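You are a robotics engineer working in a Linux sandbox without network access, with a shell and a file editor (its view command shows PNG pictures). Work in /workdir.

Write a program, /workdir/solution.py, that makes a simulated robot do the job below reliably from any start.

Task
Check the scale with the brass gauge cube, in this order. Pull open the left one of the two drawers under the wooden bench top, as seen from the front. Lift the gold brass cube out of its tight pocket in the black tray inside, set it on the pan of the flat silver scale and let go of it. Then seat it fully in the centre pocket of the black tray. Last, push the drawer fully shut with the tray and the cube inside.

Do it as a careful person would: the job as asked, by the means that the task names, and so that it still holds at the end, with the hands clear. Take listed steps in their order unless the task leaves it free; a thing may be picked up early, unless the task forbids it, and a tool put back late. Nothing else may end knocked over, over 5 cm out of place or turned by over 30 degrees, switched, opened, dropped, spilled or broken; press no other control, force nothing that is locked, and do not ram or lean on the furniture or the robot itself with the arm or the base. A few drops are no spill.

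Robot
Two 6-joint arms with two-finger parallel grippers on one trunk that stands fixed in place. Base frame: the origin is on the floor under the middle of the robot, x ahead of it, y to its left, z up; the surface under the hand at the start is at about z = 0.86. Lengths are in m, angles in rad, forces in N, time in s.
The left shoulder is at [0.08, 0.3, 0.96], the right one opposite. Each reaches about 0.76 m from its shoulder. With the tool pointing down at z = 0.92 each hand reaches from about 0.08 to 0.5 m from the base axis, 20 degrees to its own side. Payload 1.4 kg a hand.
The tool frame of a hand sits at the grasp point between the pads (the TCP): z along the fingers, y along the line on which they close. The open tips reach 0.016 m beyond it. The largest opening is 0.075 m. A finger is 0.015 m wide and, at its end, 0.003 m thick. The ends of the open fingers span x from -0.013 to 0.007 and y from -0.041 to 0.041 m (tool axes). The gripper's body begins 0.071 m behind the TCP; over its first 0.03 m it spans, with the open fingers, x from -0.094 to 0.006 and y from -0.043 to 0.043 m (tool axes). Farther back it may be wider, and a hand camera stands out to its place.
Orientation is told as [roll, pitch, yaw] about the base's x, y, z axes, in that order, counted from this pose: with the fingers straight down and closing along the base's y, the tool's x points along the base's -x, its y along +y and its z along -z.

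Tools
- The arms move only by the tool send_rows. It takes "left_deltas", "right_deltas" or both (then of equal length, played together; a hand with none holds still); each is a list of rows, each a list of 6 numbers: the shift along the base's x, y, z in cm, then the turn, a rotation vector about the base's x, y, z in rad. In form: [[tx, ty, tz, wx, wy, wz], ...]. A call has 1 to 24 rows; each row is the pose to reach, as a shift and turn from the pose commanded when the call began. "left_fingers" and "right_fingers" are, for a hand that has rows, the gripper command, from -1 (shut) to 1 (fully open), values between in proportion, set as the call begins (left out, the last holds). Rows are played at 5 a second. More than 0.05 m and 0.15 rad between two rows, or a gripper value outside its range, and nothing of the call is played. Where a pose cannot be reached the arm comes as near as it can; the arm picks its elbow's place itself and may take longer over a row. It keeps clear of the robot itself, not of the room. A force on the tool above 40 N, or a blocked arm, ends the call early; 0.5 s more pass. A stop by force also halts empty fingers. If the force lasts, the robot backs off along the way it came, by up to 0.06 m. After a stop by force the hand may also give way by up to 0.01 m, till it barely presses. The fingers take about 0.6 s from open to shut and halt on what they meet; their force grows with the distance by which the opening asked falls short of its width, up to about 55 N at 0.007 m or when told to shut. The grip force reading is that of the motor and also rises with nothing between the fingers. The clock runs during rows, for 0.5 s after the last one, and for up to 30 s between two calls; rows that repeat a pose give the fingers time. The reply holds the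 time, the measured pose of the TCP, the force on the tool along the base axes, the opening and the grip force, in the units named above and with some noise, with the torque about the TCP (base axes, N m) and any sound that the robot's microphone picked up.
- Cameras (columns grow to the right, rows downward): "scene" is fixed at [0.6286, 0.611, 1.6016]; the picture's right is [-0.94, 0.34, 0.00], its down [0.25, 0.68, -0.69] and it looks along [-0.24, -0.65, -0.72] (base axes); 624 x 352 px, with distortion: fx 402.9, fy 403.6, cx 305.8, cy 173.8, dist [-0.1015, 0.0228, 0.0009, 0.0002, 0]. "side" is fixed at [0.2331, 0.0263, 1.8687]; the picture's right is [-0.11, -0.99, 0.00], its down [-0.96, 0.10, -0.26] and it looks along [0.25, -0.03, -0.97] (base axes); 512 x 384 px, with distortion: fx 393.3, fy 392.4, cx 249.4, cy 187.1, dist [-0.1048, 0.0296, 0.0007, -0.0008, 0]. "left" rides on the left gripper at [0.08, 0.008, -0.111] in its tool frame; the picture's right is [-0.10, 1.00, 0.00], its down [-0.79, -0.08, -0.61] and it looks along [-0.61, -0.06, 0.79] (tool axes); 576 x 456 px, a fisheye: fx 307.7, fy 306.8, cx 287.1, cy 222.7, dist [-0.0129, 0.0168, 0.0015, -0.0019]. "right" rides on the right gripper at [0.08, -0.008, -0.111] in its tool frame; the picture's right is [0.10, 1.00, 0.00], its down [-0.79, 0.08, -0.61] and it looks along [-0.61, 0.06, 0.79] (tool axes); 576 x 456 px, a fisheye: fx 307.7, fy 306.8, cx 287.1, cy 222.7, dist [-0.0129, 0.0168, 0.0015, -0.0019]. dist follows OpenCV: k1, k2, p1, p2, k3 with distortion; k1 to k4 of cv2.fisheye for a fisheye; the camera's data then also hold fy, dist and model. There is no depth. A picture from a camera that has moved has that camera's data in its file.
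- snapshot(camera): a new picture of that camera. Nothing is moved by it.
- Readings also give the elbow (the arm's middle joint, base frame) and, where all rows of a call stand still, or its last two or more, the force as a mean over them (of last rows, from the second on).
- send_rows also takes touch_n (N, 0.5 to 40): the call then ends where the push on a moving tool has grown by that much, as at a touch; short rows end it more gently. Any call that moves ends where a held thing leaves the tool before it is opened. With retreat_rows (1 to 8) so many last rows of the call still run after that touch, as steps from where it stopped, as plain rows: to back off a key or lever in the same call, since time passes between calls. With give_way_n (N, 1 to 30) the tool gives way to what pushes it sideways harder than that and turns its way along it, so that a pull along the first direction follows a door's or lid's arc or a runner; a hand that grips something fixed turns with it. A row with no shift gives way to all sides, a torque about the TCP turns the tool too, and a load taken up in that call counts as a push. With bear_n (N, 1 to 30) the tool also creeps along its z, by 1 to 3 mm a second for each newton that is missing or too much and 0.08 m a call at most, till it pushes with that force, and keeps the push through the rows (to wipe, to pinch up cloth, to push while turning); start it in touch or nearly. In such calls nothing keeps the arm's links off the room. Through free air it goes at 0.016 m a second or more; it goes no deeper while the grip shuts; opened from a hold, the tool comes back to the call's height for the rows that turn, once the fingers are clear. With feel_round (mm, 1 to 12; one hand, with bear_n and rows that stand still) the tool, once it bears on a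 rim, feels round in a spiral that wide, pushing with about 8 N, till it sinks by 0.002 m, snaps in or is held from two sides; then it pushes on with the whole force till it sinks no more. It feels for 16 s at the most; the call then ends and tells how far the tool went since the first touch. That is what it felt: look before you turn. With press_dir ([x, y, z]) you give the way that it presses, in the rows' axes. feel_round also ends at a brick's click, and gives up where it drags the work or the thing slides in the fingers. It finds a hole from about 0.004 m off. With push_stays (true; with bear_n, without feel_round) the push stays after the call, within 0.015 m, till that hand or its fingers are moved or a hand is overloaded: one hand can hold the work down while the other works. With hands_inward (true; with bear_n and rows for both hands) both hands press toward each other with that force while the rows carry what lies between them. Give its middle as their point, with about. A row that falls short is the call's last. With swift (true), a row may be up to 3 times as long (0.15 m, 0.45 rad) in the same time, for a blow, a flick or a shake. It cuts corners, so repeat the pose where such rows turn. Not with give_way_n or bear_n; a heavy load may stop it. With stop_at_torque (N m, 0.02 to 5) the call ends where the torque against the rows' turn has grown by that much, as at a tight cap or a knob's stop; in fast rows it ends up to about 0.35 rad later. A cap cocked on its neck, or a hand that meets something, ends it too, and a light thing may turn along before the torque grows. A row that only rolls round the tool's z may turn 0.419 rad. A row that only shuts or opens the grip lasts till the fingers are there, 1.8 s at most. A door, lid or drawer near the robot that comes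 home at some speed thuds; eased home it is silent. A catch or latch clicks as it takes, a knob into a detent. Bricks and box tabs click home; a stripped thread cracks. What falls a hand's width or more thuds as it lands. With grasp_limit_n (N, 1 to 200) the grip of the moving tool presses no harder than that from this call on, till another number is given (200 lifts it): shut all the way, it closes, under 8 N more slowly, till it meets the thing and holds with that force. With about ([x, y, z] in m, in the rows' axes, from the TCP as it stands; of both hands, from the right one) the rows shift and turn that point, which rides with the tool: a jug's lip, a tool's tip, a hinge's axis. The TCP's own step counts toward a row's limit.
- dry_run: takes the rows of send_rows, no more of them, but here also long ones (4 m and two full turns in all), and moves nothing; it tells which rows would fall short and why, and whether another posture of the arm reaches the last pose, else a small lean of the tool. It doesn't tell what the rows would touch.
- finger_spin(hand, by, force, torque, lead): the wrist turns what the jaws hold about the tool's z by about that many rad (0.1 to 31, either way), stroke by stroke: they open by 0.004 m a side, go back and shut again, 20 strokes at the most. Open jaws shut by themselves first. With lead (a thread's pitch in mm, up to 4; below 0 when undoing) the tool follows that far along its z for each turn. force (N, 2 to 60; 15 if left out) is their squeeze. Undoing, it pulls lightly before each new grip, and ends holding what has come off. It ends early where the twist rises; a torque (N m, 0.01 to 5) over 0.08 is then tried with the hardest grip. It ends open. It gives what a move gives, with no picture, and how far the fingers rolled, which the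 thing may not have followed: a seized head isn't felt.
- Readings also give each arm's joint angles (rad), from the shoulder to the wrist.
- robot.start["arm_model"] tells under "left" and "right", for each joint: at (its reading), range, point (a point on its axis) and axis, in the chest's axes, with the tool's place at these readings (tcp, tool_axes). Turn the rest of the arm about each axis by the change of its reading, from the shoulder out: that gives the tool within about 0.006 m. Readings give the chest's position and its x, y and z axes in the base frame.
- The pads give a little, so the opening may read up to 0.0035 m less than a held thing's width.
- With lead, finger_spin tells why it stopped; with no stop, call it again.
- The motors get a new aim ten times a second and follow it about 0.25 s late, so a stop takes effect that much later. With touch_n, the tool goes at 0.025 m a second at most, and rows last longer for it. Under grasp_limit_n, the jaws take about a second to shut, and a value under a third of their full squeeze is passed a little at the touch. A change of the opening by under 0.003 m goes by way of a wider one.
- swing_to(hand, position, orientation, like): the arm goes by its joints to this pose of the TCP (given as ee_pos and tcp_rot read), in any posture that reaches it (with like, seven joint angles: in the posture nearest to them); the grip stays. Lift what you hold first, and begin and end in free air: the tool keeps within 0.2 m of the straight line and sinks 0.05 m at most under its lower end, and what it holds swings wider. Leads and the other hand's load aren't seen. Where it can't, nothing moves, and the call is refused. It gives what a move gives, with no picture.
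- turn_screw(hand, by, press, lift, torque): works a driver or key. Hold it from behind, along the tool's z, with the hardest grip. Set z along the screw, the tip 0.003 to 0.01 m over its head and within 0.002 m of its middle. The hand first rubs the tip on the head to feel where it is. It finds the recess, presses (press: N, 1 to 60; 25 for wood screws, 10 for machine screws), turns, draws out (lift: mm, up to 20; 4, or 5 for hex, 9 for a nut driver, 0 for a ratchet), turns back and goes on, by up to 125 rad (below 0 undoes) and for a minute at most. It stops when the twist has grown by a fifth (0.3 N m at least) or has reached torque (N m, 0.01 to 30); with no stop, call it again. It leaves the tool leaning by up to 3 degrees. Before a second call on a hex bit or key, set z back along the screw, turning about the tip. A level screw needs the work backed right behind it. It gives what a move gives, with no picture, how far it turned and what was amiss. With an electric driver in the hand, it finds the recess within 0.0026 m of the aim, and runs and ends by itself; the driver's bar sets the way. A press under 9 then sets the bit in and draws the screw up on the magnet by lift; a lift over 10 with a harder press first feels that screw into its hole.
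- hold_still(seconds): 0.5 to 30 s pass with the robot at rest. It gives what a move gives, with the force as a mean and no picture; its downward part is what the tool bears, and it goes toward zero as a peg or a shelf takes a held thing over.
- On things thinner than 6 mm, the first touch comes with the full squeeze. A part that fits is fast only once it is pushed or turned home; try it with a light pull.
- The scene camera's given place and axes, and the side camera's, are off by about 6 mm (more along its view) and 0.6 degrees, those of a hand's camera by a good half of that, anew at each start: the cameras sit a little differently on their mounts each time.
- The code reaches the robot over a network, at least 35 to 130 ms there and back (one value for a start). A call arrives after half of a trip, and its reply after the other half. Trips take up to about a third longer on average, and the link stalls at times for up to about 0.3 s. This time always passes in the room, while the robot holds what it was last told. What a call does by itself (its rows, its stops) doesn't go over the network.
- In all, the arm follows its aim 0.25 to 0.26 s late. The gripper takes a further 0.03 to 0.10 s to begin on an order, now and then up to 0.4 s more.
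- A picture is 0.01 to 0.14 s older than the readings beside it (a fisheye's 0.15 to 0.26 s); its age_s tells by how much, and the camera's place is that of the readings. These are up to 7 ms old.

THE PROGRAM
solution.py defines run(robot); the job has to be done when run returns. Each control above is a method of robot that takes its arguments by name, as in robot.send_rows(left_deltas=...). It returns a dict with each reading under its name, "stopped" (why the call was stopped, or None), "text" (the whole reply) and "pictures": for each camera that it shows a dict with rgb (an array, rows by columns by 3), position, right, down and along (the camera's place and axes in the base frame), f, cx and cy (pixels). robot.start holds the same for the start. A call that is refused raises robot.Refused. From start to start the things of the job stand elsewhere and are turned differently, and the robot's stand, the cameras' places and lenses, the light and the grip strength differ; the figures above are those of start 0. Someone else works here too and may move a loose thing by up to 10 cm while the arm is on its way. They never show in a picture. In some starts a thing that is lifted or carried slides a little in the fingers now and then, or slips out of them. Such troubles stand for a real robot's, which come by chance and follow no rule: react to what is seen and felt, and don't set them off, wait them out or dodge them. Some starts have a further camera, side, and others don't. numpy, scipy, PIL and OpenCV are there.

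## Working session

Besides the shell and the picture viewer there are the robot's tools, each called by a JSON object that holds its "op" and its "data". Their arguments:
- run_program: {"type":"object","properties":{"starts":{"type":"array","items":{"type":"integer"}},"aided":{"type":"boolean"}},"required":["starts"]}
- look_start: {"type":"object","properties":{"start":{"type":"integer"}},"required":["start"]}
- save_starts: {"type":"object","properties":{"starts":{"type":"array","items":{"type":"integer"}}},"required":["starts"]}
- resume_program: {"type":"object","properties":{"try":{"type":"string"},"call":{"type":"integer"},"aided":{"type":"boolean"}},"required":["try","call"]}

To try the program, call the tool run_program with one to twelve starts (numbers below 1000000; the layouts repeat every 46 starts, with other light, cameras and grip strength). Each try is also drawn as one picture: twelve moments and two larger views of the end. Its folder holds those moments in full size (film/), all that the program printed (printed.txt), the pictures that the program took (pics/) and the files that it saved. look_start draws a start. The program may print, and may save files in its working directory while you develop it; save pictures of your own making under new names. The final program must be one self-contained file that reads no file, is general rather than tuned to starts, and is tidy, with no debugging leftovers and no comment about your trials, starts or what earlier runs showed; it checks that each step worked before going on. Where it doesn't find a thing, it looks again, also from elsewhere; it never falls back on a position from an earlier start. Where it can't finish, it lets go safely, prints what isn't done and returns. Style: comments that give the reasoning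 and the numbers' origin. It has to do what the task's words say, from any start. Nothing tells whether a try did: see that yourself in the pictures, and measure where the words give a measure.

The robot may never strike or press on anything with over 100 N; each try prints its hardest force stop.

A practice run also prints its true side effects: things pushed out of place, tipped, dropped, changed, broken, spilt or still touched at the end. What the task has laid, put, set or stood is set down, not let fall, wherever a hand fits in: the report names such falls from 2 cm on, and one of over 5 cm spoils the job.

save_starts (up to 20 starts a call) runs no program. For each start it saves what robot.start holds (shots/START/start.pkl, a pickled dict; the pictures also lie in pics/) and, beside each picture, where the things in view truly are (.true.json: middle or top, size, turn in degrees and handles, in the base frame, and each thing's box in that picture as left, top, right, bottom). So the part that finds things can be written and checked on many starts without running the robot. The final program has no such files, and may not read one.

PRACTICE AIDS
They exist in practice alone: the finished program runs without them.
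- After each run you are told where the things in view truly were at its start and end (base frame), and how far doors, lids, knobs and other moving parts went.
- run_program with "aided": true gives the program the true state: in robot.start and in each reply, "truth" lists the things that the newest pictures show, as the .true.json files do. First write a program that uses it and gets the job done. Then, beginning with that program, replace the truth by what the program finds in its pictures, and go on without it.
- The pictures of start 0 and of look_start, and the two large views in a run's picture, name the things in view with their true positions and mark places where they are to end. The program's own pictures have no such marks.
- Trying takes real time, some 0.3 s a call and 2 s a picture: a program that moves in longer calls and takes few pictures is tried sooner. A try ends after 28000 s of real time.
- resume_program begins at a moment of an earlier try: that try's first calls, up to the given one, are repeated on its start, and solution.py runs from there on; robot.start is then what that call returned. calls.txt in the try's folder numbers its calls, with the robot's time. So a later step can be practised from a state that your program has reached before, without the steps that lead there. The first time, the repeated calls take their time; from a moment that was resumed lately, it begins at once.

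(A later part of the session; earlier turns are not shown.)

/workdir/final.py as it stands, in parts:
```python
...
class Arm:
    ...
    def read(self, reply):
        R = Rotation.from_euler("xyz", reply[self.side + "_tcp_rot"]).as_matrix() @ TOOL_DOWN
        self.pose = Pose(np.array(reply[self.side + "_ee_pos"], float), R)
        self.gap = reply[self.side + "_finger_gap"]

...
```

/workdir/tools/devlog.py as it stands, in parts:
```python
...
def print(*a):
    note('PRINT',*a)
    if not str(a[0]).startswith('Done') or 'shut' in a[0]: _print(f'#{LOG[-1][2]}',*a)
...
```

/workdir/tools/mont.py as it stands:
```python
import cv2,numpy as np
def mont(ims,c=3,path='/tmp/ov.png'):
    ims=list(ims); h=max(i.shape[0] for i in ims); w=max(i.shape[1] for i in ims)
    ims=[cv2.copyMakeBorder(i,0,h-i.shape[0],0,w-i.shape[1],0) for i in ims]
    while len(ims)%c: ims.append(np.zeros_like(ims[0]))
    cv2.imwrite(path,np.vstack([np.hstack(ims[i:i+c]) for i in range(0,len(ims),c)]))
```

```bash
cd /workdir && cat src/60_motion.py src/70_plan.py src/72_transfer.py
```

```text
# ---------------------------------------------------------------------------
# Moving
# ---------------------------------------------------------------------------

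FULL_GAP = 0.075
SAG = 0.01 * UP  # the tool usually rests so far under its command


class Trouble(Exception):
    """A step did not work out; its caller may look again and retry."""


def backing(R):
    """The way to back off from work: halfway between upward and along the fingers."""
    return unit(UP - R[..., 2])


class Arm:
    """One arm.  Its pose and aim, and the goals of its moves, are in terms of its readings.
    The tool truly lies some millimetres and some degrees off those: the first is taken up
    in where this arm places the bench, and the second in its lean."""

    def __init__(self, robot, side, room):
        self.robot, self.side, self.room = robot, side, room
        self.bench = upright((2, 0, 0))  # out of reach, until it is found
        self.lean = np.eye(3)
        self.clicks = 0
        self.read(robot.start)
        self.aim = self.pose
        picture = robot.start["pictures"][side]
        self.mount = self.camera_pose(picture).inverse() @ self.pose
        # Folded up at its own side, it is out of the other arm's way.
        self.rest = Pose(np.array([0.24, 0.44 * SIGN[side], 1.1]),
                         pointing(0.65 * SIGN[side], 35 * DEG))
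        self.random = np.random.default_rng(0)
        room.arms.append(self)

    @staticmethod
    def camera_pose(picture):
        axes = np.array([picture[name] for name in ("right", "down", "along")], float)
        return Pose(np.array(picture["position"], float), turn(turn_vector(axes.T)))

    def read(self, reply):
        R = Rotation.from_euler("xyz", reply[self.side + "_tcp_rot"]).as_matrix() @ TOOL_DOWN
        self.pose = Pose(np.array(reply[self.side + "_ee_pos"], float), R)
        self.gap = reply[self.side + "_finger_gap"]

    @property
    def joints(self):
        return joints_for(self.side, *self.pose)[0]

    @property
    def other(self):
        return next(arm for arm in self.room.arms if arm is not self)

    def bounds(self):
        middles, radii = balls(self.side, self.joints, self.gap, self.lean)
        return (middles - radii[:, None]).min(0), (middles + radii[:, None]).max(0)

    @property
    def tool(self):
        """The tool's true pose in the bench's frame."""
        return Pose(self.bench.local(self.pose.p), (self.lean @ self.bench.R).T @ self.pose.R)

    def reading(self, tool):
        """What the readings say when the tool has this pose in the bench's frame."""
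        return Pose(self.bench.place(tool.p), self.lean @ self.bench.R @ tool.R)

    def adopt(self, tool):
        """Take the tool to have this pose in the bench's frame just now."""
        self.bench = self.bench.shifted(self.pose.p - self.bench.place(tool.p))
        self.lean = self.pose.R @ (self.bench.R @ tool.R).T

    def look(self):
        """A picture from the hand, told in the bench's frame."""
        time.sleep(0.4)  # a picture is up to 0.26 s old, and the arm has only just stopped
        picture = self.robot.snapshot(camera=self.side)["pictures"][self.side]
        self.pose = self.camera_pose(picture) @ self.mount
        view = View(picture, self.pose, self.gap)
        view.refer_to(self.pose @ self.tool.inverse())
        return view

    def within_reach(self, pose):
        joints, room = joints_for(self.side, *pose)
        if room > 0.02:
            return pose
        straighter = max(JOINT_LOW[2] + 0.02 - joints[2], 0)
        joints = joints - straighter / 2 * np.array([0, 1, 0, 1, 0, 0])
        return Pose(*chain(self.side, np.clip(joints, JOINT_LOW + 0.02, JOINT_HIGH - 0.02))[:2])

    def follow(self, poses, gap=None, **options):
        """Play poses, five a second.  Tells whether the arm got through them."""
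        if gap is not None:
            options[self.side + "_fingers"] = float(np.clip(2 * gap / FULL_GAP - 1, -1, 1))
        for first in range(0, len(poses), 24):
            part = poses[first:first + 24]
            rows = [np.r_[100 * (p - self.aim.p), turn_vector(R @ self.aim.R.T)].tolist()
                    for p, R in part]
            try:
                reply = self.robot.send_rows(**{self.side + "_deltas": rows}, **options)
            except self.robot.Refused as refusal:
                raise Trouble(f"a move was refused ({refusal})") from None
            self.read(reply)
            self.clicks += "click" in reply["text"]
            if reply["stopped"] or "out of reach" in reply["text"]:
                self.aim = self.pose  # the command now lies about where the tool got to
                return False
            self.aim = part[-1]
        return True

    def line(self, *goals, step=0.02, **options):
        """Command straight ways through goals, in rows of at most step (m) and 0.12 rad."""
        poses = [self.aim]
        for goal in map(self.within_reach, goals):
            start = poses[-1]
            shift, spin = goal.p - start.p, turn_vector(goal.R @ start.R.T)
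            count = 1 + int(max(np.linalg.norm(shift) / step, np.linalg.norm(spin) / 0.12))
            poses += [Pose(start.p + share * shift, turn(share * spin) @ start.R)
                      for share in np.arange(1, count + 1) / count]
        return self.follow(poses[1:], **options)

    def grip(self, gap, rows=4, **options):
        self.follow([self.aim] * rows, gap, **options)

    def press(self, way, force, within=0.1):
        """Creep along way, by this much at most, until a catch clicks, or the tool stands still
        and bears on something with this much more force than before."""
        start, clicks = self.pose.p, self.clicks
        while (self.pose.p - start) @ way < within:
            before = self.pose.p
            self.follow([self.aim] * 6, bear_n=force, press_dir=way.tolist())
            self.aim = self.pose
            if (self.pose.p - before) @ way < 0.0015 or self.clicks > clicks:
                return
        raise Trouble(f"the {self.side} hand met nothing where it pressed")

    def withdraw(self, by):
        self.nudge(self.pose.shifted(by * backing(self.pose.R)))

    def lift(self, by):
        """Rise by about so much.  The first centimetres of command may only undo the joints'
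        friction, and a straight move would come out crooked, so the shoulder alone does it."""
        goal, lever = self.pose.p[2] + by, np.linalg.norm((self.pose.p - SHOULDER[self.side])[:2])
        for _ in range(7):
            if self.pose.p[2] < goal - 0.002:
                joints = joints_for(self.side, *self.aim)[0]
                joints[1] -= max(goal - self.pose.p[2], 0.006) / lever
                if not self.line(Pose(*chain(self.side, joints)[:2]), step=0.005):
                    raise Trouble(f"the {self.side} hand was stopped as it rose")

    def nudge(self, goal, step=0.01, **options):
        """Move by what is missing to goal.  Friction and sag hold the tool off its command;
        that lead is kept, within 0.022 m and 0.1 rad of the usual, which also bounds any push."""
        lead, twist = self.aim.p - self.pose.p - SAG, turn_vector(self.aim.R @ self.pose.R.T)
        lead *= min(1, 0.022 / max(np.linalg.norm(lead), 1e-9))
        twist *= min(1, 0.1 / max(np.linalg.norm(twist), 1e-9))
        return self.line(Pose(goal.p + SAG + lead, turn(twist) @ goal.R), step=step, **options)

    def haul(self, goal):
        """Draw a load on to goal, letting the command lead by as much as that takes, and
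        then ease off, so that the hand does not spring away when it lets go."""
        for _ in range(2):
            missing = goal - self.pose.p
            if np.linalg.norm(missing) < 0.005 or not self.line(self.aim.shifted(missing)):
                break
        self.line(self.aim.shifted((self.pose.p - self.aim.p) * [0.7, 0.7, 0]))

    def shove(self, ways, by):
        """Move at least so far along each of the columns of ways.  It takes several steps, as
        friction swallows the first centimetres of command."""
        start = self.pose.p
        for _ in range(5):
            missing = np.maximum(by - (self.pose.p - start) @ ways, 0)
            if missing.max() < 0.001:
                break
            missing *= np.clip(missing.max(), 0.004, 0.008) / missing.max()
            if not self.line(self.aim.shifted(ways @ missing), step=0.003):
                break

    def settle(self, goal, tolerance=0.002, rounds=3, **options):
        for _ in range(rounds):
            if not self.nudge(goal, **options):
                return False
            if np.linalg.norm(goal.p - self.pose.p) < tolerance:
                break
        return True

    def route(self, goal, gap, loaded):
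        """Joint angles at the corners of a short way to goal that keeps off the obstacles:
        two corners between its ends are drawn at random, ever nearer the best so far."""
        start, (end, room) = joints_for(self.side, *self.aim)[0], joints_for(self.side, *goal)
        if room < -0.4:
            raise Trouble(f"a place is out of the {self.side} arm's reach")
        end = joints_for(self.side, *self.within_reach(goal))[0]
        best = np.linspace(start, end, 4)
        for spread in (0, 0.5, 0.3, 0.2, 0.1, 0.05):
            ways = np.tile(best, (150 if spread else 1, 1, 1))
            ways[1:, 1:3] = np.clip(ways[1:, 1:3] + spread * (
                self.random.normal(size=(len(ways) - 1, 1, 6))
                + 0.6 * self.random.normal(size=(len(ways) - 1, 2, 6))),
                JOINT_LOW + 0.1, JOINT_HIGH - 0.1)
            joints = np.concatenate([np.linspace(ways[:, i], ways[:, i + 1], 12, axis=1)
                                     for i in range(3)], 1)
            P = chain(self.side, joints)[0]
            steps = (np.linalg.norm(np.diff(P, axis=1), axis=-1)
                     + 0.1 * np.linalg.norm(np.diff(joints, axis=1), axis=-1))
            middles, radii = balls(self.side, joints, gap, self.lean)
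            clear = np.minimum(self.room.clearance(self, joints, gap),
                               (distance(middles, [self.other.bounds()]) - radii).min(-1))
            toll = 1.0
            if loaded:  # carry low, over a surface, and rather not over the other cubes
                load = self.bench.local(P - SAG - CUBE / 2 * UP)  # it hangs below the fingertips
                clear = np.minimum(clear, distance(load, BENCH[:1]) - CUBE * np.sqrt(3) / 2)
                beside = distance(self.room.tray.pose.local(load) * [1, 1, 0], TRAY)
                toll += (300 * self.room.overhang(load) + 10 * np.maximum(P[..., 2] - SCALE_TOP, 0)
                         + 50 * np.clip(0.03 - beside, 0, 0.04))
            # The readings may be 0.02 m off, so coming within 0.05 m begins to cost.
            toll += (np.maximum(0.05 - clear, 0) / 0.01) ** 2 + 200 * (clear < 0)
            choice = np.argmin(np.sum(steps * (toll[:, 1:] + toll[:, :-1]), 1))
            best, clear = ways[choice], clear[choice]
            if not spread and not loaded and clear.min() > 0.045:
                break
        if clear.min() < min(clear[0], clear[-1], 0.015) - 0.01:
            raise Trouble(f"the {self.side} arm finds no free way")
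        return best

    def swing(self, corners_, step, gap=None):
        """Go through joint angles in rows of at most step (m) and 0.13 rad."""
        fine = np.vstack([np.linspace(a, b, 200) for a, b in zip(corners_, corners_[1:])])
        P, R, _ = chain(self.side, fine)
        turns = np.linalg.norm(turn_vector(R[1:] @ np.swapaxes(R[:-1], 1, 2)), axis=-1)
        rows = np.cumsum(np.maximum(np.linalg.norm(np.diff(P, axis=0), axis=-1) / step,
                                    turns / 0.13))
        picks = np.searchsorted(rows, np.linspace(0, rows[-1], int(rows[-1]) + 2)[1:-1]) + 1
        return self.follow([Pose(P[i], R[i]) for i in [*picks, -1]], gap)

    def travel(self, goal, gap=None, loaded=False):
        """Go to goal round the obstacles."""
        if np.linalg.norm(self.aim.p - self.pose.p) > 0.02:
            self.aim = self.pose  # pressing has moved the command by an untold amount
        for _ in range(3):
            way = self.route(goal, max(self.gap, gap or 0), loaded)
            if self.swing(way, 0.025 if loaded else 0.04, gap):
                return
            if loaded and self.gap < CUBE / 2:
                raise Trouble("the cube has slipped out of the fingers")
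        raise Trouble(f"the {self.side} arm was stopped on its way")

    @property
    def parked(self):
        return np.linalg.norm(self.aim.p - self.rest.p) < 0.02

    def park(self):
        if not self.parked:
            self.travel(self.rest)


# ---------------------------------------------------------------------------
# Choosing tool poses, in the bench's frame
# ---------------------------------------------------------------------------

EYE = np.array([0.08, 0.0, -0.111])     # a hand's camera in its tool's frame
SIGHT = np.array([-0.31, 0.0, 0.951])   # the middle of its view that the gripper leaves free
TIP = np.array([0.0, 0.0, 0.016])       # the ends of the fingers
HANDLE_GAP = 0.05
OUT_OF_THE_QUESTION = 1000              # as a cost


def vantage(arm, target, range_, tilt, unlike):
    """The cost of a tool pose, and that pose, from which the arm's camera sees target from
    about range_ away with the fingers near this tilt.  Given a heading unlike, it looks
    across that, and keeps more strictly to the tilt."""
    toward = np.arctan2(*(target - arm.bench.local(SHOULDER[arm.side]))[1::-1])
    headings, tilts, ranges = np.array(list(itertools.product(
        toward + np.arange(-90, 91, 15) * DEG, np.arange(-20, 61, 5) * DEG, (1, 1.15, 1.3, 1.5)))).T
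    R = pointing(headings, tilts)
    P = target - (range_ * ranges)[:, None] * (R @ SIGHT) - R @ EYE
    joints, room = joints_for(arm.side, *arm.reading(Pose(P, R)))
    clear = arm.room.clearance(arm, joints, FULL_GAP)
    # The drawer's rim should hide nothing of a tray there, even if it stands 0.02 m off.
    across = np.linspace(-1, 1, 7) * (TRAY_SIDE / 2 + 0.02)
    around = target + np.array(list(itertools.product(across, across, [0])))
    hidden = (~arm.room.in_sight(P + R @ EYE, target)
              + 2 * np.mean(~arm.room.in_sight((P + R @ EYE)[:, None], around), 1))
    cost = (abs(tilts - tilt) + 0.3 * abs(wrapped(headings)) + ranges + 3 * hidden
            + 10 * np.maximum(0.25 - room, 0) + 200 * np.maximum(0.05 - clear, 0))
    if unlike is not None:
        cost += np.cos(headings - unlike) ** 2 + 2 * abs(tilts - tilt)
    best = np.argmin(cost)
    return cost[best], Pose(P[best], R[best])


def plan_pull(arm):
    """The arm's best way to draw the handle out: (merit, tool poses).
    The jaws close on the bar from above and below, nearly level to pass under the top,
    and pivot down about it on the way so that the wrist stays off the trunk."""
    out = np.arange(0, widest_opening(arm.bench) + 0.005, 0.01)
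    options = np.array(list(itertools.product(
        (-90, 90), range(-40, 41, 10), (70, 78, 86), (10, 20, 30, 45, 60), (-0.02, 0, 0.02))))
    roll, swivel, first, last = options.T[:4, :, None] * DEG
    aside = options[:, 4:]
    tilt = first + (last - first) * np.clip((out - 0.03) / 0.35, 0, 1)
    R = pointing(0, tilt) @ about(2, roll) @ about(1, swivel)
    P = np.stack(np.broadcast_arrays(0.003 - out, aside, HANDLE_HEIGHT), -1)
    joints, room = joints_for(arm.side, *arm.reading(Pose(P, R)))
    before = joints_for(arm.side, *arm.reading(Pose(P[:, 0] - 0.1 * R[:, 0, :, 2], R[:, 0])))[1]
    # The pads reach 0.016 m beyond the TCP, so a grip 0.007 m short still holds.  If even that
    # seems out of reach, the nearest will do for a closer look.
    least = min(-0.14, room[:, 0].max() - 0.2)
    usable = np.flatnonzero((room[:, 0] > least) & (before > 0.1))
    if not len(usable):
        return -np.inf, []
    joints, room = joints[usable], room[usable]
    free = arm.room.clearance(arm, joints, 0.012, True, out) > 0.008
    count = np.cumprod(free & ((room > 0.15) | (out < 0.03)), 1).sum(1)
    under_top = arm.room.clearance(arm, joints[:, 0], HANDLE_GAP, True, 0.0)
    merit = (0.01 * count + 3 * np.minimum(under_top, 0.02)
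             + 0.2 * np.minimum(room[:, 0], 0.3) + np.minimum(room[:, 0], 0)
             - (0.05 * abs(swivel) + 0.5 * abs(aside) + 0.02 * (first - last))[usable, 0])
    best = np.argmax(merit)
    return merit[best], [Pose(p, r) for p, r in zip(P[usable[best]], R[usable[best]])][:count[best]]


def strain(arm, P, R, gap, opening=None):
    """What it costs to work at tool poses near obstacles or joint limits.
    The balls overstate the arm, and a grip a centimetre short still holds, so a
    slightly negative clearance or room is dear but not ruled out."""
    joints, room = joints_for(arm.side, *arm.reading(Pose(P, R)))
    clear, usable = np.full(room.shape, -0.01), room > -0.3
    if opening is not None:
        opening = np.broadcast_to(opening, room.shape)[usable]
    if usable.any():
        clear[usable] = arm.room.clearance(arm, joints[usable], gap, True, opening)
    shortfalls = ((0.03 - clear) / 0.01, (0.008 - clear) / 0.002, (0.3 - room) / 0.1, -room / 0.02)
    return sum(np.maximum(s, 0) ** 2 for s in shortfalls) + OUT_OF_THE_QUESTION * (clear < -0.006)


def best_way(costs, P, R):
    best = np.argmin(costs)
    return costs[best], [Pose(p, r) for p, r in zip(*(
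        np.broadcast_to(a, P.shape[:2] + a.shape[2:])[best] for a in (P, R)))]


def plan_slide(arm, to):
    """The arm's best way to move the drawer by its rim, where the handle is too near the
    trunk: (cost, tool poses, the first and the last above the rim)."""
    out = np.r_[arm.room.opening, np.linspace(arm.room.opening, to, 5), to]
    rise = np.array([0.05, 0, 0, 0, 0, 0, 0.05]) - 0.012
    grips = [(x, side * (DRAWER_HALF_WIDTH + 0.005), WALL_TOP, heading, tilt)
             for x in np.arange(0.1, 0.36, 0.02) for side in (1, -1) for heading in (0, 180)
             for tilt in (0, 15, 30, 45)]
    grips += [((PANEL_FRONT + PANEL_BACK) / 2, y, PANEL_TOP, heading, tilt)
              for y in np.arange(-0.28, 0.29, 0.04) for heading in (-90, 90)
              for tilt in (0, 15, 30)]
    grips = np.array(grips)[:, None]
    P = grips[..., :3] - out[:, None] * FORWARD + rise[:, None] * UP
    R = pointing(grips[..., 3] * DEG, grips[..., 4] * DEG)
    return best_way(strain(arm, P, R, FULL_GAP, out).max(1) + grips[:, 0, 4] / 60, P, R)


def plan_push(arm, opening):
    """The arm's best way to push the drawer shut with its closed fingertips, beside the
    handle: (cost, tool poses, the first two in front of the panel).
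    The fingers start steep, between the trunk and the panel, and end flat, under the top."""
    out = np.r_[opening + 0.03, opening + 0.03, np.linspace(opening, 0, 12)]
    options = np.array(list(itertools.product((-90, 0, 90), (-30, 0, 30), (5, 20, 40, 60), (60, 75),
                                              (-0.3, -0.21, -0.12, 0.12, 0.21, 0.3))))
    roll, heading, first, last = options.T[:4, :, None] * DEG
    R = pointing(heading, last + (first - last) * np.minimum(out / opening, 1)) @ about(2, roll)
    tips = np.stack(np.broadcast_arrays(PANEL_FRONT - out, options[:, 4:], 0.775), -1)
    tips[:, 0, 2] += 0.07
    P = tips - R @ TIP
    costs = strain(arm, P, R, 0.0, np.minimum(out - 0.02, opening))
    turning = (abs(heading) + 0.5 * (last - first))[:, 0]
    return best_way(costs.max(1) + costs.mean(1) + turning, P, R)


# Carrying the cube.  The arms reach the pan only with the fingers tilted, often further
# than there is room for in the drawer.  A cube set down somewhat aslant rocks flat when
# let go; where that is not enough, it rests on the drawer's floor for a new grip.

TILTS = np.arange(-8, 69, 4) * DEG
WORK_GAP = 0.046                        # 0.01 m to spare on either side of the cube
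HOLD = np.array([-0.003, 0.0, 0.006])   # the middle of the pads' ends, in the tool's frame
STAND_OFF = 0.11                        # a hand first looks from here, as it may be 0.04 m off
POCKET_SLANT = 16 * DEG                 # of the cube, as it enters the pocket corner first
POCKET_ROLL = 11 * DEG
TIP_RISE = 0.011                        # of the fingertips over the cube's foot


def gripping(middle, heading, tilt):
    """Tool places and axes for a grip on a standing cube."""
    R = pointing(heading, tilt)
    below = np.asarray(0.01 * (np.cos(tilt) + abs(np.sin(tilt))))  # lowest tip, from HOLD
    return middle - R @ HOLD + UP * (below[..., None] + TIP_RISE - CUBE / 2), R


def crowding(tray, cube, P, R):
    """What it costs that the fingers, closing on the cube from these tool poses, come near the
    tray's corner pockets.  The other cubes are kept there, and must not be taken along."""
    spots = POCKET_PITCH * np.array([a + b for a, b in SIDES]) + UP * (CUBE / 2 - POCKET_DEPTH)
    others = [(spot - CUBE / 2, spot + CUBE / 2) for spot in spots
              if abs(spot - tray.local(cube.p)).max() > 0.7 * CUBE]
    rims = np.linspace(FINGER[[1, 2]], FINGER[[5, 4]], 7).reshape(-1, 3)
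    swept = np.vstack([(rims + [0, gap / 2, 0]) * [1, side, 1]
                       for gap in (CUBE, WORK_GAP) for side in (1, -1)])
    points = tray.local(P[..., None, :] + swept @ np.swapaxes(R, -1, -2))
    return (np.maximum(0.008 - distance(points, others).min(-1), 0) / 0.0015) ** 2


def tipped(cube, slant, side=0):
    """A standing cube's pose, tipped back by slant on one lower edge or, if it is also
    rolled to its left (side 1) or right (-1), on one corner."""
    corner = CUBE / 2 * np.array([-np.sign(slant), side, -1])
    return cube @ pivoted(corner, about(0, -side * POCKET_ROLL) @ about(1, -slant))


def grip_tilt(held):
    """The fingers' tilt at which a cube with this pose in the tool's frame is upright."""
    return np.arctan2(-held.R[0, 2], -held.R[2, 2])


class Sites:
    """Poses (bench frame) at which the cube may stand, with the cost of each, and the
    effort of a grip there by [arm, site, face, tilt]."""

    def __init__(self, room, cubes, costs=0.0, exact=False):
        self.cubes, self.exact = cubes, exact
        self.costs = costs + np.zeros(len(cubes))
        self.headings = np.array([cube.yaw for cube in cubes])[:, None] + np.arange(4) * np.pi / 2
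        middles = np.array([cube.p for cube in cubes])[:, None, None]
        P, R = self.tools = gripping(middles, self.headings[..., None], TILTS)
        self.effort = np.array([np.max([strain(arm, P + back * backing(R), R, WORK_GAP)
                                        for back in (0, 0.035, 0.07, STAND_OFF)], 0)
                                for arm in room.arms])
        # The more the fingers tilt, the flatter the camera looks and the worse it judges range.
        self.effort += (np.maximum(TILTS, 0) / ((15 if exact else 60) * DEG)) ** 2
        # The drawer's rim must not hide the cube, and had better not hide what is round it.
        feet, eyes = middles - CUBE / 2 * UP, P + R @ EYE + 0.06 * backing(R)
        around = feet[..., None, :] + corners((-0.06, -0.06, 0), (0.06, 0.06, 0))
        self.effort += (30 * ~room.in_sight(eyes, feet)
                        + 4 * np.mean(~room.in_sight(eyes[..., None, :], around), -1))

    def setting(self, arm, held):
        """The cost, by [site, face, tilt], of setting down a cube gripped at tilt held."""
        aslant = abs(TILTS - held)
        amiss = (aslant - POCKET_SLANT) / (6.5 * DEG) if self.exact else aslant / (29 * DEG)
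        return (self.effort[arm] + self.costs[:, None, None] + 6 * amiss ** 2
                + OUT_OF_THE_QUESTION * (abs(amiss) > 1))

    def taking(self, onward):
        """The cost, by [arm, site, face, tilt], of taking the cube on to one of onward."""
        later = [[min(sites.setting(arm, held).min() for sites in onward) for held in TILTS]
                 for arm in range(2)]
        return self.effort + np.array(later)[:, None, None]

    def leading_to(self, onward):
        self.costs = self.costs + self.taking(onward).min((0, 2, 3))
        return self


def pocket(tray):
    """The pose of a cube seated in the tray's centre pocket."""
    return tray @ upright(UP * (CUBE / 2 - POCKET_DEPTH))


def resting_sites(room, random):
    """Spots on the drawer's floor, clear of its walls and of the tray."""
    spots = random.uniform([PANEL_BACK - room.opening + 0.06, -DRAWER_HALF_WIDTH + 0.06, 0],
                           [BENCH_EDGE - 0.05, DRAWER_HALF_WIDTH - 0.06, 0], (150, 3))
    spots += UP * (DRAWER_FLOOR + CUBE / 2)
    apart = distance(room.tray.pose.local(spots), TRAY)
    ranks = abs(apart - 0.09) + random.uniform(0, 0.2, len(spots)) + (apart < 0.05)
    chosen = np.argsort(ranks)[:60]
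    return Sites(room, [upright(spots[i], random.uniform(0, np.pi / 2)) for i in chosen],
                 2.5 + 3 * apart[chosen] + OUT_OF_THE_QUESTION * (apart[chosen] < 0.05))


def destinations(room, weighed):
    """Where the cube may go next, each site priced with all that has to follow it."""
    random = np.random.default_rng(0)
    rests = resting_sites(room, random)
    onward = [Sites(room, [pocket(room.tray.pose)], exact=True)]
    onward.append(copy.copy(rests).leading_to(onward))
    if weighed:
        return onward
    # The cube's middle stays 0.023 m inside the pan's edge, and nearer its middle is better.
    spots = np.array(list(itertools.product(
        (-0.05, -0.035, -0.02, 0), (-0.04, -0.02, 0, 0.02, 0.04), np.arange(0, 90, 15) * DEG)))
    pan = Sites(room, [room.scale.pose @ upright(PAN_MIDDLE + [x, y, CUBE / 2], yaw)
                       for x, y, yaw in spots], (spots[:, 0] ** 2 + spots[:, 1] ** 2) / 0.04 ** 2)
    onward = [pan.leading_to(onward)]
    return onward + [rests.leading_to(onward)]


def cheapest(costs):
    return np.unravel_index(np.argmin(costs), costs.shape)
```

```bash
cd /workdir && cat tools/lib.py tools/ov.py tools/devlog.py; python3 tools/ov.py 061_start1077 0 143 149 43
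```

```text
import sys,glob,pickle; sys.path.insert(0,'/workdir/tools')
exec(''.join(open(f).read() for f in sorted(glob.glob('/workdir/src/[0-9][0-9]_*.py'))))
from mont import mont
np.set_printoptions(precision=4,suppress=True,linewidth=200)
def load(run): return pickle.load(open(f'/workdir/runs/{run}/log.pkl','rb'))
def pics(run): return [(t,s,p,R,list(r['pictures'].values())[0],r) for t,s,p,R,r in load(run) if r.get('pictures')]
def big(v,k=2,gamma=0.6,mask=True):
    im=cv2.resize(v.rgb[...,::-1],None,fx=k,fy=k,interpolation=cv2.INTER_CUBIC); im=(np.clip(im/255.,0,1)**gamma*255).astype('uint8').copy()
    if mask:
        m=cv2.resize(v.free,None,fx=k,fy=k,interpolation=cv2.INTER_NEAREST).astype('uint8'); cv2.drawContours(im,cv2.findContours(m,cv2.RETR_LIST,cv2.CHAIN_APPROX_NONE)[0],-1,(255,0,255),1)
    return im
def dots(im,v,P,col=(0,255,0),k=2,r=1):
    for p in v.project(P).reshape(-1,2):
        if p[0]>-900: cv2.circle(im,tuple(((p*k+(k-1)/2)*16).astype(int)),int(r*16),col,-1,cv2.LINE_AA,4)
def wire(im,v,pose,lo,hi,col=(0,255,0),k=2):
    C=corners(lo,hi)
    for i in range(8):
        for j in range(i):
            if bin(i^j).count('1')==1:
                uv=v.project(pose.place(np.linspace(C[i],C[j],40)))
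                for p,q in zip(uv,uv[1:]):
                    if p[0]>-900 and q[0]>-900: cv2.line(im,tuple(((p*k+(k-1)/2)*16).astype(int)),tuple(((q*k+(k-1)/2)*16).astype(int)),col,1,cv2.LINE_AA,4)
def T(r): return {x['name']:x for x in r['truth']}
def unplain(x):
    if isinstance(x,(tuple,list)):
        if len(x)==3 and isinstance(x[0],str) and x[0]=='Pose': return Pose(x[1],x[2])
        return [unplain(y) for y in x]
    return x
def fits(run): return unplain(pickle.load(open(f'/workdir/runs/{run}/fits.pkl','rb')))
def snaps(run):
    out={}; L=load(run); s0=L[0][4]
    if 'left' not in s0.get('pictures',{}): s0=dict(L[1][4]); s0['pictures']={**L[2][4]['pictures'],**L[3][4]['pictures']}
    mount={sd:Arm.camera_pose(s0['pictures'][sd]).inverse()@Pose(np.array(s0[sd+'_ee_pos']),Rotation.from_euler('xyz',s0[sd+'_tcp_rot']).as_matrix()@TOOL_DOWN) for sd in SIGN}
    for t,sd,n,last,r in L:
        if t!='start' and r.get('pictures'):
            if sd in SIGN:
                tool=Arm.camera_pose(r['pictures'][sd])@mount[sd]
                out[n]=(t,lambda r=r,sd=sd,tool=tool,last=last: View(r['pictures'][sd],tool,last[sd+'_finger_gap']),r)
            else: out[n]=(t,lambda r=r,sd=sd: View(r['pictures'][sd]),r)
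    return out
def refer(v,tool): v.refer_to(v.tool@tool.inverse())
def overlay(run,n,k=2,crop=None,gamma=.7,S=None):
    S=S or snaps(run); v=S[n][1](); im=big(v,k,gamma); c=None
    for m,name,a,r,t0,t1 in fits(run):
        if m!=n or r is None: continue
        refer(v,t1)
        if name=='find_tray':
            wire(im,v,r,(-.068,-.068,-.011),(.068,.068,0),(0,255,0),k); wire(im,v,r,(-.014,-.014,0),(.014,.014,0),(0,255,255),k)
        if name=='find_scale': wire(im,v,r,(-.11,-.085,0),(.11,.085,0),(0,255,0),k)
        if name=='find_cube': wire(im,v,r,[-CUBE/2]*3,[CUBE/2]*3,(255,0,0),k); c=v.project(r.p)
        if name=='register_front': dots(im,v,front_edges(v.eye)[:,:3],(0,255,0),k)
        if name=='register_handle': wire(im,v,ORIGIN,(0,-.064,.752),(.037,.064,.764),(0,0,255),k)
        if name=='register_drawer_':
            for lo,hi in DRAWER: wire(im,v,upright(-r*FORWARD),lo,hi,(0,160,255),k)
        if name in('register_top','register_left_end'): wire(im,v,ORIGIN,*BENCH[0],(0,0,255),k)
    if crop:
        c=np.clip(c if c is not None else (288,200),crop,(576-crop,456-crop)).astype(int)*k; im=im[c[1]-crop*k:c[1]+crop*k,c[0]-crop*k:c[0]+crop*k].copy()
    cv2.putText(im,f'{run[4:]} #{n}',(4,20),0,.7,(0,255,255),2)
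    return im
import json
def cpic(run,n):
    f=glob.glob(f'/workdir/runs/{run}/pics/{n:03d}_*.png')[0]; d=json.load(open(f[:-3]+'json')); d['rgb']=cv2.imread(f)[...,::-1].copy(); return d,f.split('_')[-1][:-4]
def cview(run,n,gap=0.025):
    d,sd=cpic(run,n); s=1 if sd=='left' else -1
    M=np.array([[-0.10*s,1,0],[-0.79,-0.08*s,-0.61],[-0.61,-0.06*s,0.79]])
    mount=Pose(np.array([0.08,0.008*s,-0.111]),turn(turn_vector(M.T))).inverse()
    return View(d,Arm.camera_pose(d)@mount,gap)
import sys
exec(open('/workdir/tools/lib.py').read())
run=sys.argv[1]; S=snaps(run); crop=int(sys.argv[2]); ns=[int(x) for x in sys.argv[3:]]
k=(1 if len(ns)>2 else 2) if not crop else max(1,round(220/crop))
ims=[overlay(run,n,k,crop or None,S=S) for n in ns]
h=max(i.shape[0] for i in ims); w=max(i.shape[1] for i in ims)
ims=[cv2.copyMakeBorder(i,0,h-i.shape[0],0,w-i.shape[1],0) for i in ims]
c=min(len(ims),3 if not crop else 4)
while len(ims)%c: ims.append(np.zeros_like(ims[0]))
cv2.imwrite('/tmp/ov.png',np.vstack([np.hstack(ims[i:i+c]) for i in range(0,len(ims),c)]))

# ---- development only ----
import pickle, inspect, traceback
LOG=[]; TXT=[]; FITS=[]; LAST={}; START_T={}
def note(*a): TXT.append(' '.join(str(x) for x in a))
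np.set_printoptions(precision=4,suppress=True,linewidth=250)
def things(r): return {x['name']:x for x in r.get('truth',[])}
def mm(x): return (np.array(x)*1000).round(1)
def true_rel(r):
    T=things(r); LAST.update(T); out=''
    if 'brass cube' in T:
        c=T['brass cube']; t=LAST.get('black sample tray middle centre pocket'); p=LAST.get('parts scale pan')
        ref=t if c['centre'][2]<0.83 else p
        if ref: out+=f" TRUE cube rel {mm(upright(ref.get('top',ref.get('centre')),(ref['yaw']+90)*DEG).local(c['centre']))} yaw {wrapped(c['yaw']-ref['yaw'],90):.1f} "+f"tilt {c.get('tilt')}"
    return out
class Spy:
    def __init__(s,robot): s.r=robot; s.start=robot.start; s.Refused=robot.Refused; s.n=0; s.last=robot.start; LAST.update(things(robot.start)); START_T.update(things(robot.start)); LOG.append(('start','',0,None,robot.start))
    def __getattr__(s,name):
        f=getattr(s.r,name)
        def g(**kw):
            r=f(**kw); s.n+=1; st=[]; fr=inspect.currentframe().f_back
            while fr and fr.f_code.co_name!='persist': st.append(fr.f_code.co_name); fr=fr.f_back
            tag='<'.join([x for x in st if x not in('g','run','<module>','<lambda>','follow','line','swing','look','w','move_cube','nudge')][:3])
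            if name=='snapshot':
                LOG.append((tag,kw['camera'],s.n,s.last,r)); note(f'#{s.n} snap {kw["camera"]} {tag}'+true_rel(r))
            elif name!='dry_run':
                s.last=r; sd='left' if 'left_deltas' in kw or kw.get('hand')=='left' else 'right'; LAST.update(things(r))
                extra=[l for l in r['text'].split('\n') if not l.startswith(('left_','right_','chest','time_s','truth')) and 'joints allow' not in l and 'stops so far' not in l]
                rows=kw.get(sd+'_deltas',[[0]*6]); LOG.append((tag,sd,s.n,kw,r))
                note(f'#{s.n} t={r["time_s"]} {sd[0]} {tag} n={len(rows)} d={np.round(np.array(rows[-1][:3])*10,1)} p={r[sd+"_ee_pos"]} F={r[sd+"_ft_force"]} gap={r[sd+"_finger_gap"]}/{r[sd+"_grip_force"]}',r['stopped'] or '',extra or '')
            return r
        return g
def _wrap_fit(name):
    f=globals()[name]
    def w(view,*a):
        t0=view.tool; r=f(view,*a); FITS.append((LOG[-1][2],name,a,r,t0,view.tool)); return r
    globals()[name]=w
for _n in ('find_tray','find_scale','find_cube','register_walls','register_top','register_front','register_handle','register_left_end','register_roughly'): _wrap_fit(_n)
def true_bench():
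    d=START_T.get('left inspection bench drawer')
    if d is None: return None
    h=np.array(d['handles'][0] if not isinstance(d['handles'][0],dict) else d['handles'][0]['centre'],float); a=np.array(d['axis'],float)
    return upright([h[0],h[1],0],np.arctan2(-a[1],-a[0]))
def _wrap_job():
    tb,sc,lk,sh,sv,bg,sb=Job.take_bearings,Job.spot_cube,Job.look,Job.sight_handle,Job.survey,Job.best_grip,Job.survey_bench
    def rel(job,cube):
        ref=job.room.tray.pose if cube.p[2]<0.83 else job.room.scale.pose and job.room.scale.pose@upright(PAN_MIDDLE)
        if ref is None: return str(mm(cube.p))
        q=ref.inverse()@cube
        return f'{mm(q.p+(UP*POCKET_DEPTH if cube.p[2]<0.83 else 0))} yaw {wrapped(q.yaw,np.pi/2)/DEG:.1f} lean {(q.R[:2,2]/DEG).round(1)}'
    def err(arm):
        B=true_bench()
        return '' if B is None else f'err {mm(arm.tool.p-B.local(arm.pose.p)).round()} yaw {(arm.bench.yaw-B.yaw)/DEG:.1f} lean {(turn_vector(arm.lean)/DEG).round(1)}'
    def w(job,arm,near,arrived=False):
        b=arm.bench; v,d=tb(job,arm,near,arrived)
        note('   bearings drift',mm(arm.bench.p-b.p),'lean',(turn_vector(arm.lean)/DEG).round(1),{.005:'LOW',.01:'UNSEEN'}.get(d,''),('held '+rel(job,v.tool@job.held)) if job.holder else ''); return v,d
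    Job.take_bearings=w
    def w(job,*a):
        c=sc(job,*a); note('   spot',c and rel(job,c)); return c
    Job.spot_cube=w
    def w(job,arm):
        h=job.held; v=lk(job,arm)
        if arm is job.holder and h is not job.held and (np.linalg.norm(h.p-job.held.p)>0.002 or abs(grip_tilt(h)-grip_tilt(job.held))>4*DEG):
            note('   in hand',mm(job.held.p),'tilt',round(np.arctan2(-job.held.R[0,2],-job.held.R[2,2])/DEG,1),'change',mm(job.held.p-h.p),(turn_vector(h.R.T@job.held.R)/DEG).round(1),'')
        return v
    Job.look=w
    def w(job,arm,span):
        r=sh(job,arm,span); note('   handle',err(arm)); return r
    Job.sight_handle=w
    def w(job):
        sb(job); note('   bench',err(job.arms[0]))
    Job.survey_bench=w
    def w(job,*a):
        v=sv(job,*a); R=job.room; note('   survey opening',round(R.opening,3),'true',LAST.get('left inspection bench drawer',{}).get('now'),'tray',R.tray.pose and (mm(R.tray.pose.p[:2]),round(R.tray.pose.yaw/DEG)),'scale',R.scale.pose and mm(R.scale.pose.p[:2]),[err(x) for x in job.arms if not x.parked]); return v
    Job.survey=w
    def w(job,weighed):
        r=bg(job,weighed); note(f'   grip cost {r[0]:.1f} {r[1].side} heading {r[2].yaw/DEG:.0f} shift {mm(r[2].p-job.room.cube.p)[:2]} tilt {r[3]/DEG:.0f} opening {job.room.opening:.3f}'); return r
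    Job.best_grip=w
_wrap_job()
def _plain(x):
    if isinstance(x,Pose): return ('Pose',x.p,x.R)
    if isinstance(x,(tuple,list)): return [_plain(y) for y in x]
    return x
def save():
    pickle.dump(LOG,open('log.pkl','wb')); pickle.dump(_plain(FITS),open('fits.pkl','wb')); open('log.txt','w').write('\n'.join(TXT)+'\n')
_print=print
def print(*a):
    note('PRINT',*a)
    if not str(a[0]).startswith('Done') or 'shut' in a[0]: _print(f'#{LOG[-1][2]}',*a)
_run=run
def run(robot):
    try: _run(Spy(robot))
    except Exception: note(traceback.format_exc()); raise
    finally: save()
_is_seated=is_seated
def is_seated(views,place):
    out=[]
    for view in views:
        c=find_cube(view,place,0.025,6*DEG)
        if c is None: out.append('none'); continue
        s=unit(c.p-view.eye); h=unit(s*[1,1,0])
        out.append(f'az{np.arctan2(h[1],h[0])/DEG:.0f} el{np.arcsin(-s[2])/DEG:.0f} r{np.linalg.norm(c.p-view.eye):.2f} along {c.R[:,2]@h/DEG:.1f} across {c.R[:,2]@np.cross(UP,h)/DEG:.1f} off {1000*np.linalg.norm(np.cross(c.p-place.p,s)):.1f}')
    r=_is_seated(views,place); note('   inspect',r,' | '.join(out),true_rel(LOG[-1][4])); return r
```

View /tmp/ov.png

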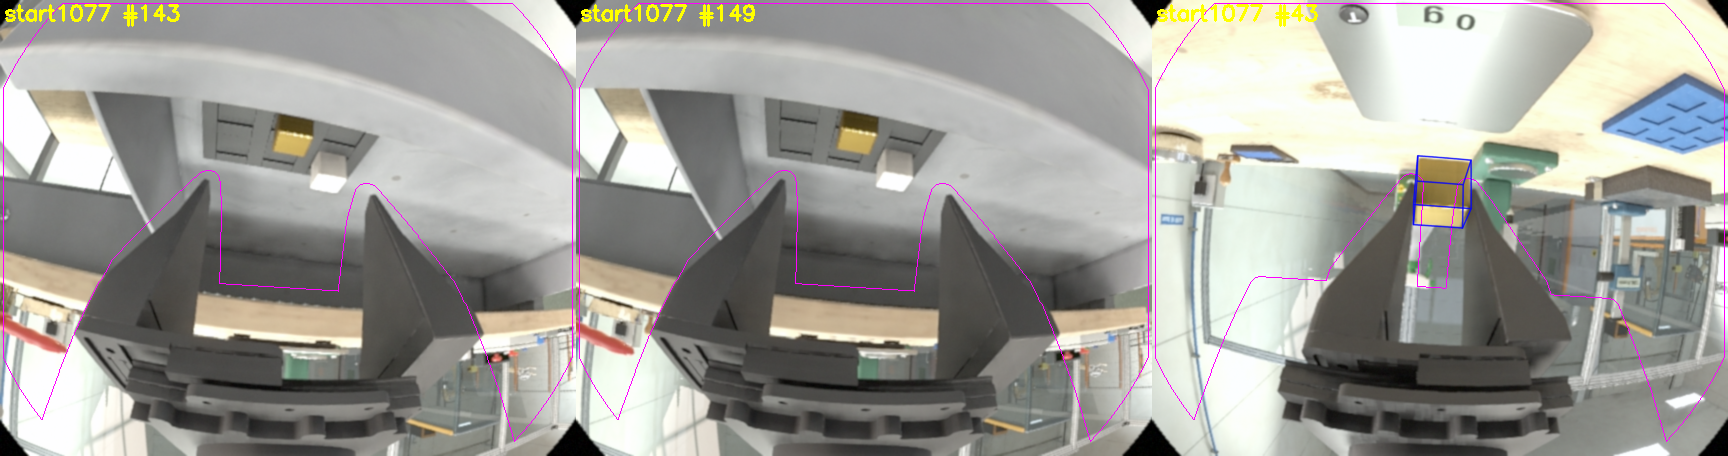

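```bash
cd /workdir && grep -n -E "PRINT|survey|inspect|grip cost" runs/061_start1077/log.txt | cut -c1-260
```

```text
1:#1 snap scene survey_bench<open_drawer
2:#2 t=2.2 l travel<survey_bench<open_drawer n=7 d=[-6.   0.3 46.7] p=[0.3, 0.2997, 1.0812] F=[0.8, -2.2, 3.1] gap=0.0753/0.1  
3:#3 snap left survey_bench<open_drawer
24:PRINT Done: open the left drawer.
25:#21 t=38.4 l travel<face<survey n=24 d=[-15.6  64.8 400. ] p=[0.2078, 0.0805, 1.1701] F=[1.7, -1.5, 2.9] gap=0.0747/0.0  
26:#22 t=42.6 l travel<face<survey n=17 d=[ 151.3 -134.8 -217.4] p=[0.3548, -0.0518, 0.9542] F=[-6.1, 8.8, -3.9] gap=0.0747/0.2  
27:#23 snap left survey<find_missing TRUE cube rel [-42. -42.  12.] yaw 0.0 tilt 0
29:   survey opening 0.38 true 0.3549 tray (array([-184.9, -237. ]), 0) scale None ['err [ 6.  1. -0.] yaw 0.5 lean [-1.6  0.4 -1.8]']
30:#24 t=45.6 l travel<face<survey n=5 d=[176.2   0.8  62.8] p=[0.5307, -0.0522, 1.016] F=[-10.5, 7.7, -5.4] gap=0.0747/0.1  
31:#25 snap left survey<find_missing
32:   survey opening 0.38 true 0.3549 tray (array([-184.9, -237. ]), 0) scale [ 130.3 -187.9] ['err [-2. -0.  0.] yaw 0.5 lean [-0.4 -0.2 -1.8]']
33:   grip cost 14.2 right heading -89 shift [0. 0.] tilt 32 opening 0.380
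34:   grip cost 14.2 right heading -89 shift [0. 0.] tilt 32 opening 0.380
35:   grip cost 14.2 left heading -89 shift [0. 0.] tilt 48 opening 0.443
36:   grip cost 13.6 right heading -89 shift [0. 0.] tilt 32 opening 0.330
37:   grip cost 15.5 right heading -89 shift [0. 0.] tilt 36 opening 0.280
38:   grip cost 14.2 right heading -89 shift [0. 0.] tilt 32 opening 0.380
65:PRINT Setback: the scale is not where it was.
66:#44 t=78.3 r travel<face<survey n=2 d=[-25.4 -17.7  -0.7] p=[0.6293, -0.2134, 1.0025] F=[-1.7, -0.5, -1.7] gap=0.0244/35.3  
67:#45 snap right survey<find_missing TRUE cube rel [-124.  -11.  103.] yaw 8.0 tilt 9
68:   survey opening 0.38 true 0.3549 tray (array([-184.9, -237. ]), 0) scale [ 126.6 -189.2] ['err [ 3. -7. -4.] yaw 0.5 lean [ 1.3 -1.6 -1.5]']
90:PRINT Done: set the cube on the scale.
91:   grip cost 5.8 right heading 31 shift [0. 0.] tilt 56 opening 0.380
140:   grip cost 0.0 right heading -51 shift [0. 0.] tilt 8 opening 0.380
205:PRINT Setback: the tray is not where it was.
206:#144 t=204.3 r travel<face<survey n=3 d=[ 3.2  0.4 62.2] p=[0.3897, -0.2584, 0.8877] F=[-3.0, -0.3, -1.6] gap=0.0746/0.1  
207:#145 snap right survey<find_missing TRUE cube rel [-1.  1. 12.] yaw 0.0 tilt 0
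209:   survey opening 0.38 true 0.3548 tray (array([-184.9, -233.7]), 0) scale [ 126.6 -189.2] ['err [ 6.  4. -7.] yaw 0.5 lean [ 1.3 -0.9 -1.7]']
215:PRINT Setback: the tray is not where it was.
216:#150 t=214.1 r travel<face<survey n=4 d=[ 3.  11.7 62.2] p=[0.3931, -0.2426, 0.8843] F=[-6.9, -2.3, -0.5] gap=0.0746/0.2  
217:#151 snap right survey<find_missing TRUE cube rel [-1.  1. 12.] yaw 0.0 tilt 0
219:   survey opening 0.38 true 0.3548 tray (array([-185.5, -234.9]), -1) scale [ 126.6 -189.2] ['err [ 5. -1. -7.] yaw 0.5 lean [ 1.2 -1.  -1.2]']
225:PRINT Setback: the tray is not where it was.
226:#156 t=224.2 r travel<face<survey n=4 d=[ 3.  11.7 62.2] p=[0.3934, -0.243, 0.8847] F=[-6.2, -1.5, -0.6] gap=0.0746/0.1  
227:#157 snap right survey<find_missing TRUE cube rel [-1.  1. 12.] yaw 0.0 tilt 0
229:   survey opening 0.38 true 0.3548 tray (array([-186.2, -235.3]), -1) scale [ 126.6 -189.2] ['err [ 4. -0. -7.] yaw 0.5 lean [ 1.5 -0.8 -0.6]']
235:PRINT Setback: the tray is not where it was.
236:#162 t=235.1 r travel<face<survey n=4 d=[ 3.1 11.7 62.2] p=[0.3952, -0.2442, 0.8855] F=[-4.1, -1.1, -0.6] gap=0.0746/0.0  
237:#163 snap right survey<find_missing TRUE cube rel [-1.  1. 12.] yaw 0.0 tilt 0
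239:   survey opening 0.38 true 0.3548 tray (array([-188.6, -235. ]), -2) scale [ 126.6 -189.2] ['err [ 2. -2. -7.] yaw 0.5 lean [ 0.8 -1.  -0.3]']
242:PRINT Setback: the tray is not where it was.
243:#166 t=240.1 r travel<face<survey n=3 d=[ 3.2  0.4 62.2] p=[0.3927, -0.2564, 0.8865] F=[-8.5, 0.5, -1.1] gap=0.0746/0.0  
244:#167 snap right survey<find_missing TRUE cube rel [-1.  1. 12.] yaw 0.0 tilt 0
246:   survey opening 0.38 true 0.3548 tray (array([-189.3, -235.3]), -2) scale [ 126.6 -189.2] ['err [ 2.  2. -7.] yaw 0.5 lean [ 1.2 -1.  -0.3]']
252:PRINT Setback: the tray is not where it was.
253:#172 t=251.4 r travel<face<survey n=4 d=[ 3.1 11.7 62.2] p=[0.3946, -0.2429, 0.8851] F=[-2.5, -1.2, -0.9] gap=0.0746/0.1  
254:#173 snap right survey<find_missing TRUE cube rel [-1.  1. 12.] yaw 0.0 tilt 0
256:   survey opening 0.38 true 0.3548 tray (array([-192.6, -236.2]), -2) scale [ 126.6 -189.2] ['err [-1.  1. -7.] yaw 0.5 lean [ 1.8 -1.2  0.6]']
263:   inspect True az9 el46 r0.22 along -1.5 across 0.3 off 1.3 | az-63 el44 r0.22 along -1.7 across -0.3 off 0.7  TRUE cube rel [-1.  1. 12.] yaw 0.0 tilt 0
264:PRINT Done: seat the cube in the centre pocket.
274:PRINT Done: shut the drawer.
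```

```bash
cd /workdir && python3 - <<'E'
import glob,re,numpy as np
out=[]
for f in sorted(glob.glob('runs/0[4-6]*/log.txt')):
    t=open(f).read()
    m=re.findall(r'survey opening ([\d.]+) true ([\d.]+)',t)
    if m:
        out.append((f.split('/')[1],float(m[0][0]),float(m[0][1]),float(m[-1][0])-float(m[-1][1]),t.count('tray is not where'),t.count('scale is not where')))
d=np.array([o[1]-o[2] for o in out])*1000
print(len(d),np.percentile(d,[0,5,25,50,75,95,100]).round(1))
print(np.percentile([o[3]*1000 for o in out],[0,5,25,50,75,95,100]).round(1))
for o in out:
    if o[1]-o[2]>0.016 or o[4]>1: print(o[0],o[1],round((o[1]-o[2])*1000),round(o[3]*1000),o[4],o[5])
E
sed -n 8,24p runs/061_start1077/log.txt | cut -c1-220
cat runs/05[5-8]*/printed.txt | grep -i setback | sort | uniq -c | sort -rn
```

```text
66 [-11.1  -9.6  -5.8  -3.    1.    8.   25.1]
[-11.1  -9.6  -5.6  -2.7   2.4   8.8  25.2]
041_start38 0.376 -5 -5 7 0
061_start1077 0.38 25 25 6 1
   handle err [ -0. -10. -10.] yaw 0.5 lean [-0.4  0.5 -1.4]
#7 t=11.6 l settle<open_drawer n=4 d=[31.2 20.8  3. ] p=[0.5748, 0.0128, 0.7682] F=[-3.9, 3.7, 4.3] gap=0.05/0.0  
#8 t=12.4 l settle<open_drawer n=1 d=[4.2 1.9 3.7] p=[0.5776, 0.0158, 0.7678] F=[0.3, -2.1, -3.8] gap=0.05/0.0  
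#9 t=13.2 l settle<open_drawer n=1 d=[ 1.4 -1.1  4.1] p=[0.5781, 0.0156, 0.7665] F=[-1.0, 0.6, -2.2] gap=0.05/0.1  
#10 snap left sight_handle<open_drawer
   handle err [ -2. -16. -12.] yaw 0.5 lean [-0.   0.7 -1.3]
#11 t=15.0 l settle<open_drawer n=3 d=[22.   3.6  5.2] p=[0.6022, 0.0171, 0.7809] F=[-4.7, 2.9, 4.1] gap=0.05/0.1  
#12 t=16.1 l settle<open_drawer n=2 d=[-1.5  3.6 -9.3] p=[0.6025, 0.0184, 0.7778] F=[-4.0, 3.0, 5.8] gap=0.05/0.0  
#13 t=16.9 l settle<open_drawer n=1 d=[-1.8  2.3 -6.2] p=[0.6002, 0.0204, 0.769] F=[-0.2, 0.0, -0.2] gap=0.05/0.1  
#14 t=18.9 l settle<open_drawer n=7 d=[30.4  0.6  0.5] p=[0.631, 0.0211, 0.7726] F=[-5.3, 3.5, 3.7] gap=0.05/0.1  
#15 t=23.7 l grip<open_drawer n=8 d=[0. 0. 0.] p=[0.6304, 0.0211, 0.765] F=[-2.1, 1.2, 2.0] gap=0.0109/24.6  
#16 t=28.9 l open_drawer n=23 d=[-400.7   -5.5   -1. ] p=[0.2474, 0.014, 0.7637] F=[4.1, -3.6, -2.8] gap=0.0147/20.1  
#17 t=29.7 l haul<open_drawer n=1 d=[-17.   -0.1   0. ] p=[0.2402, 0.0143, 0.7637] F=[6.1, -3.5, -3.3] gap=0.0147/19.8  ["left hand out of reach, approached as far as the arm can: row 1 (row 1: the arm would meet the rob
#18 t=30.4 l haul<open_drawer n=1 d=[0. 0. 0.] p=[0.2402, 0.0143, 0.7637] F=[5.9, -4.2, -4.4] gap=0.0147/19.6  
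#19 t=32.0 l grip<open_drawer n=4 d=[0. 0. 0.] p=[0.2317, 0.0145, 0.7633] F=[3.2, -2.2, -0.6] gap=0.0346/0.7  
#20 t=32.8 l open_drawer n=3 d=[-11.3   0.4  48.7] p=[0.2313, 0.0145, 0.7648] F=[2.4, -1.1, -2.8] gap=0.0346/0.7  ["left hand out of reach, approached as far as the arm can: row 1 (row 1: the arm would meet the robot's b
PRINT Done: open the left drawer.
     11 Setback: the cube has slipped out of the fingers.
      4 Setback: the tray has been moved.
      3 Setback: the fingers have only the top of the cube.
      2 Setback: the scale is not where it was.
      2 Setback: the cube is not where it was.
      1 Setback: the tray is not where it was.
      1 Setback: the scale has been moved.
      1 Setback: the right arm finds no free way.
      1 Setback: the fingers missed the handle.
      1 Setback: the fingers did not close squarely on the cube.
      1 Setback: the cube's corner is not in the pocket.
```

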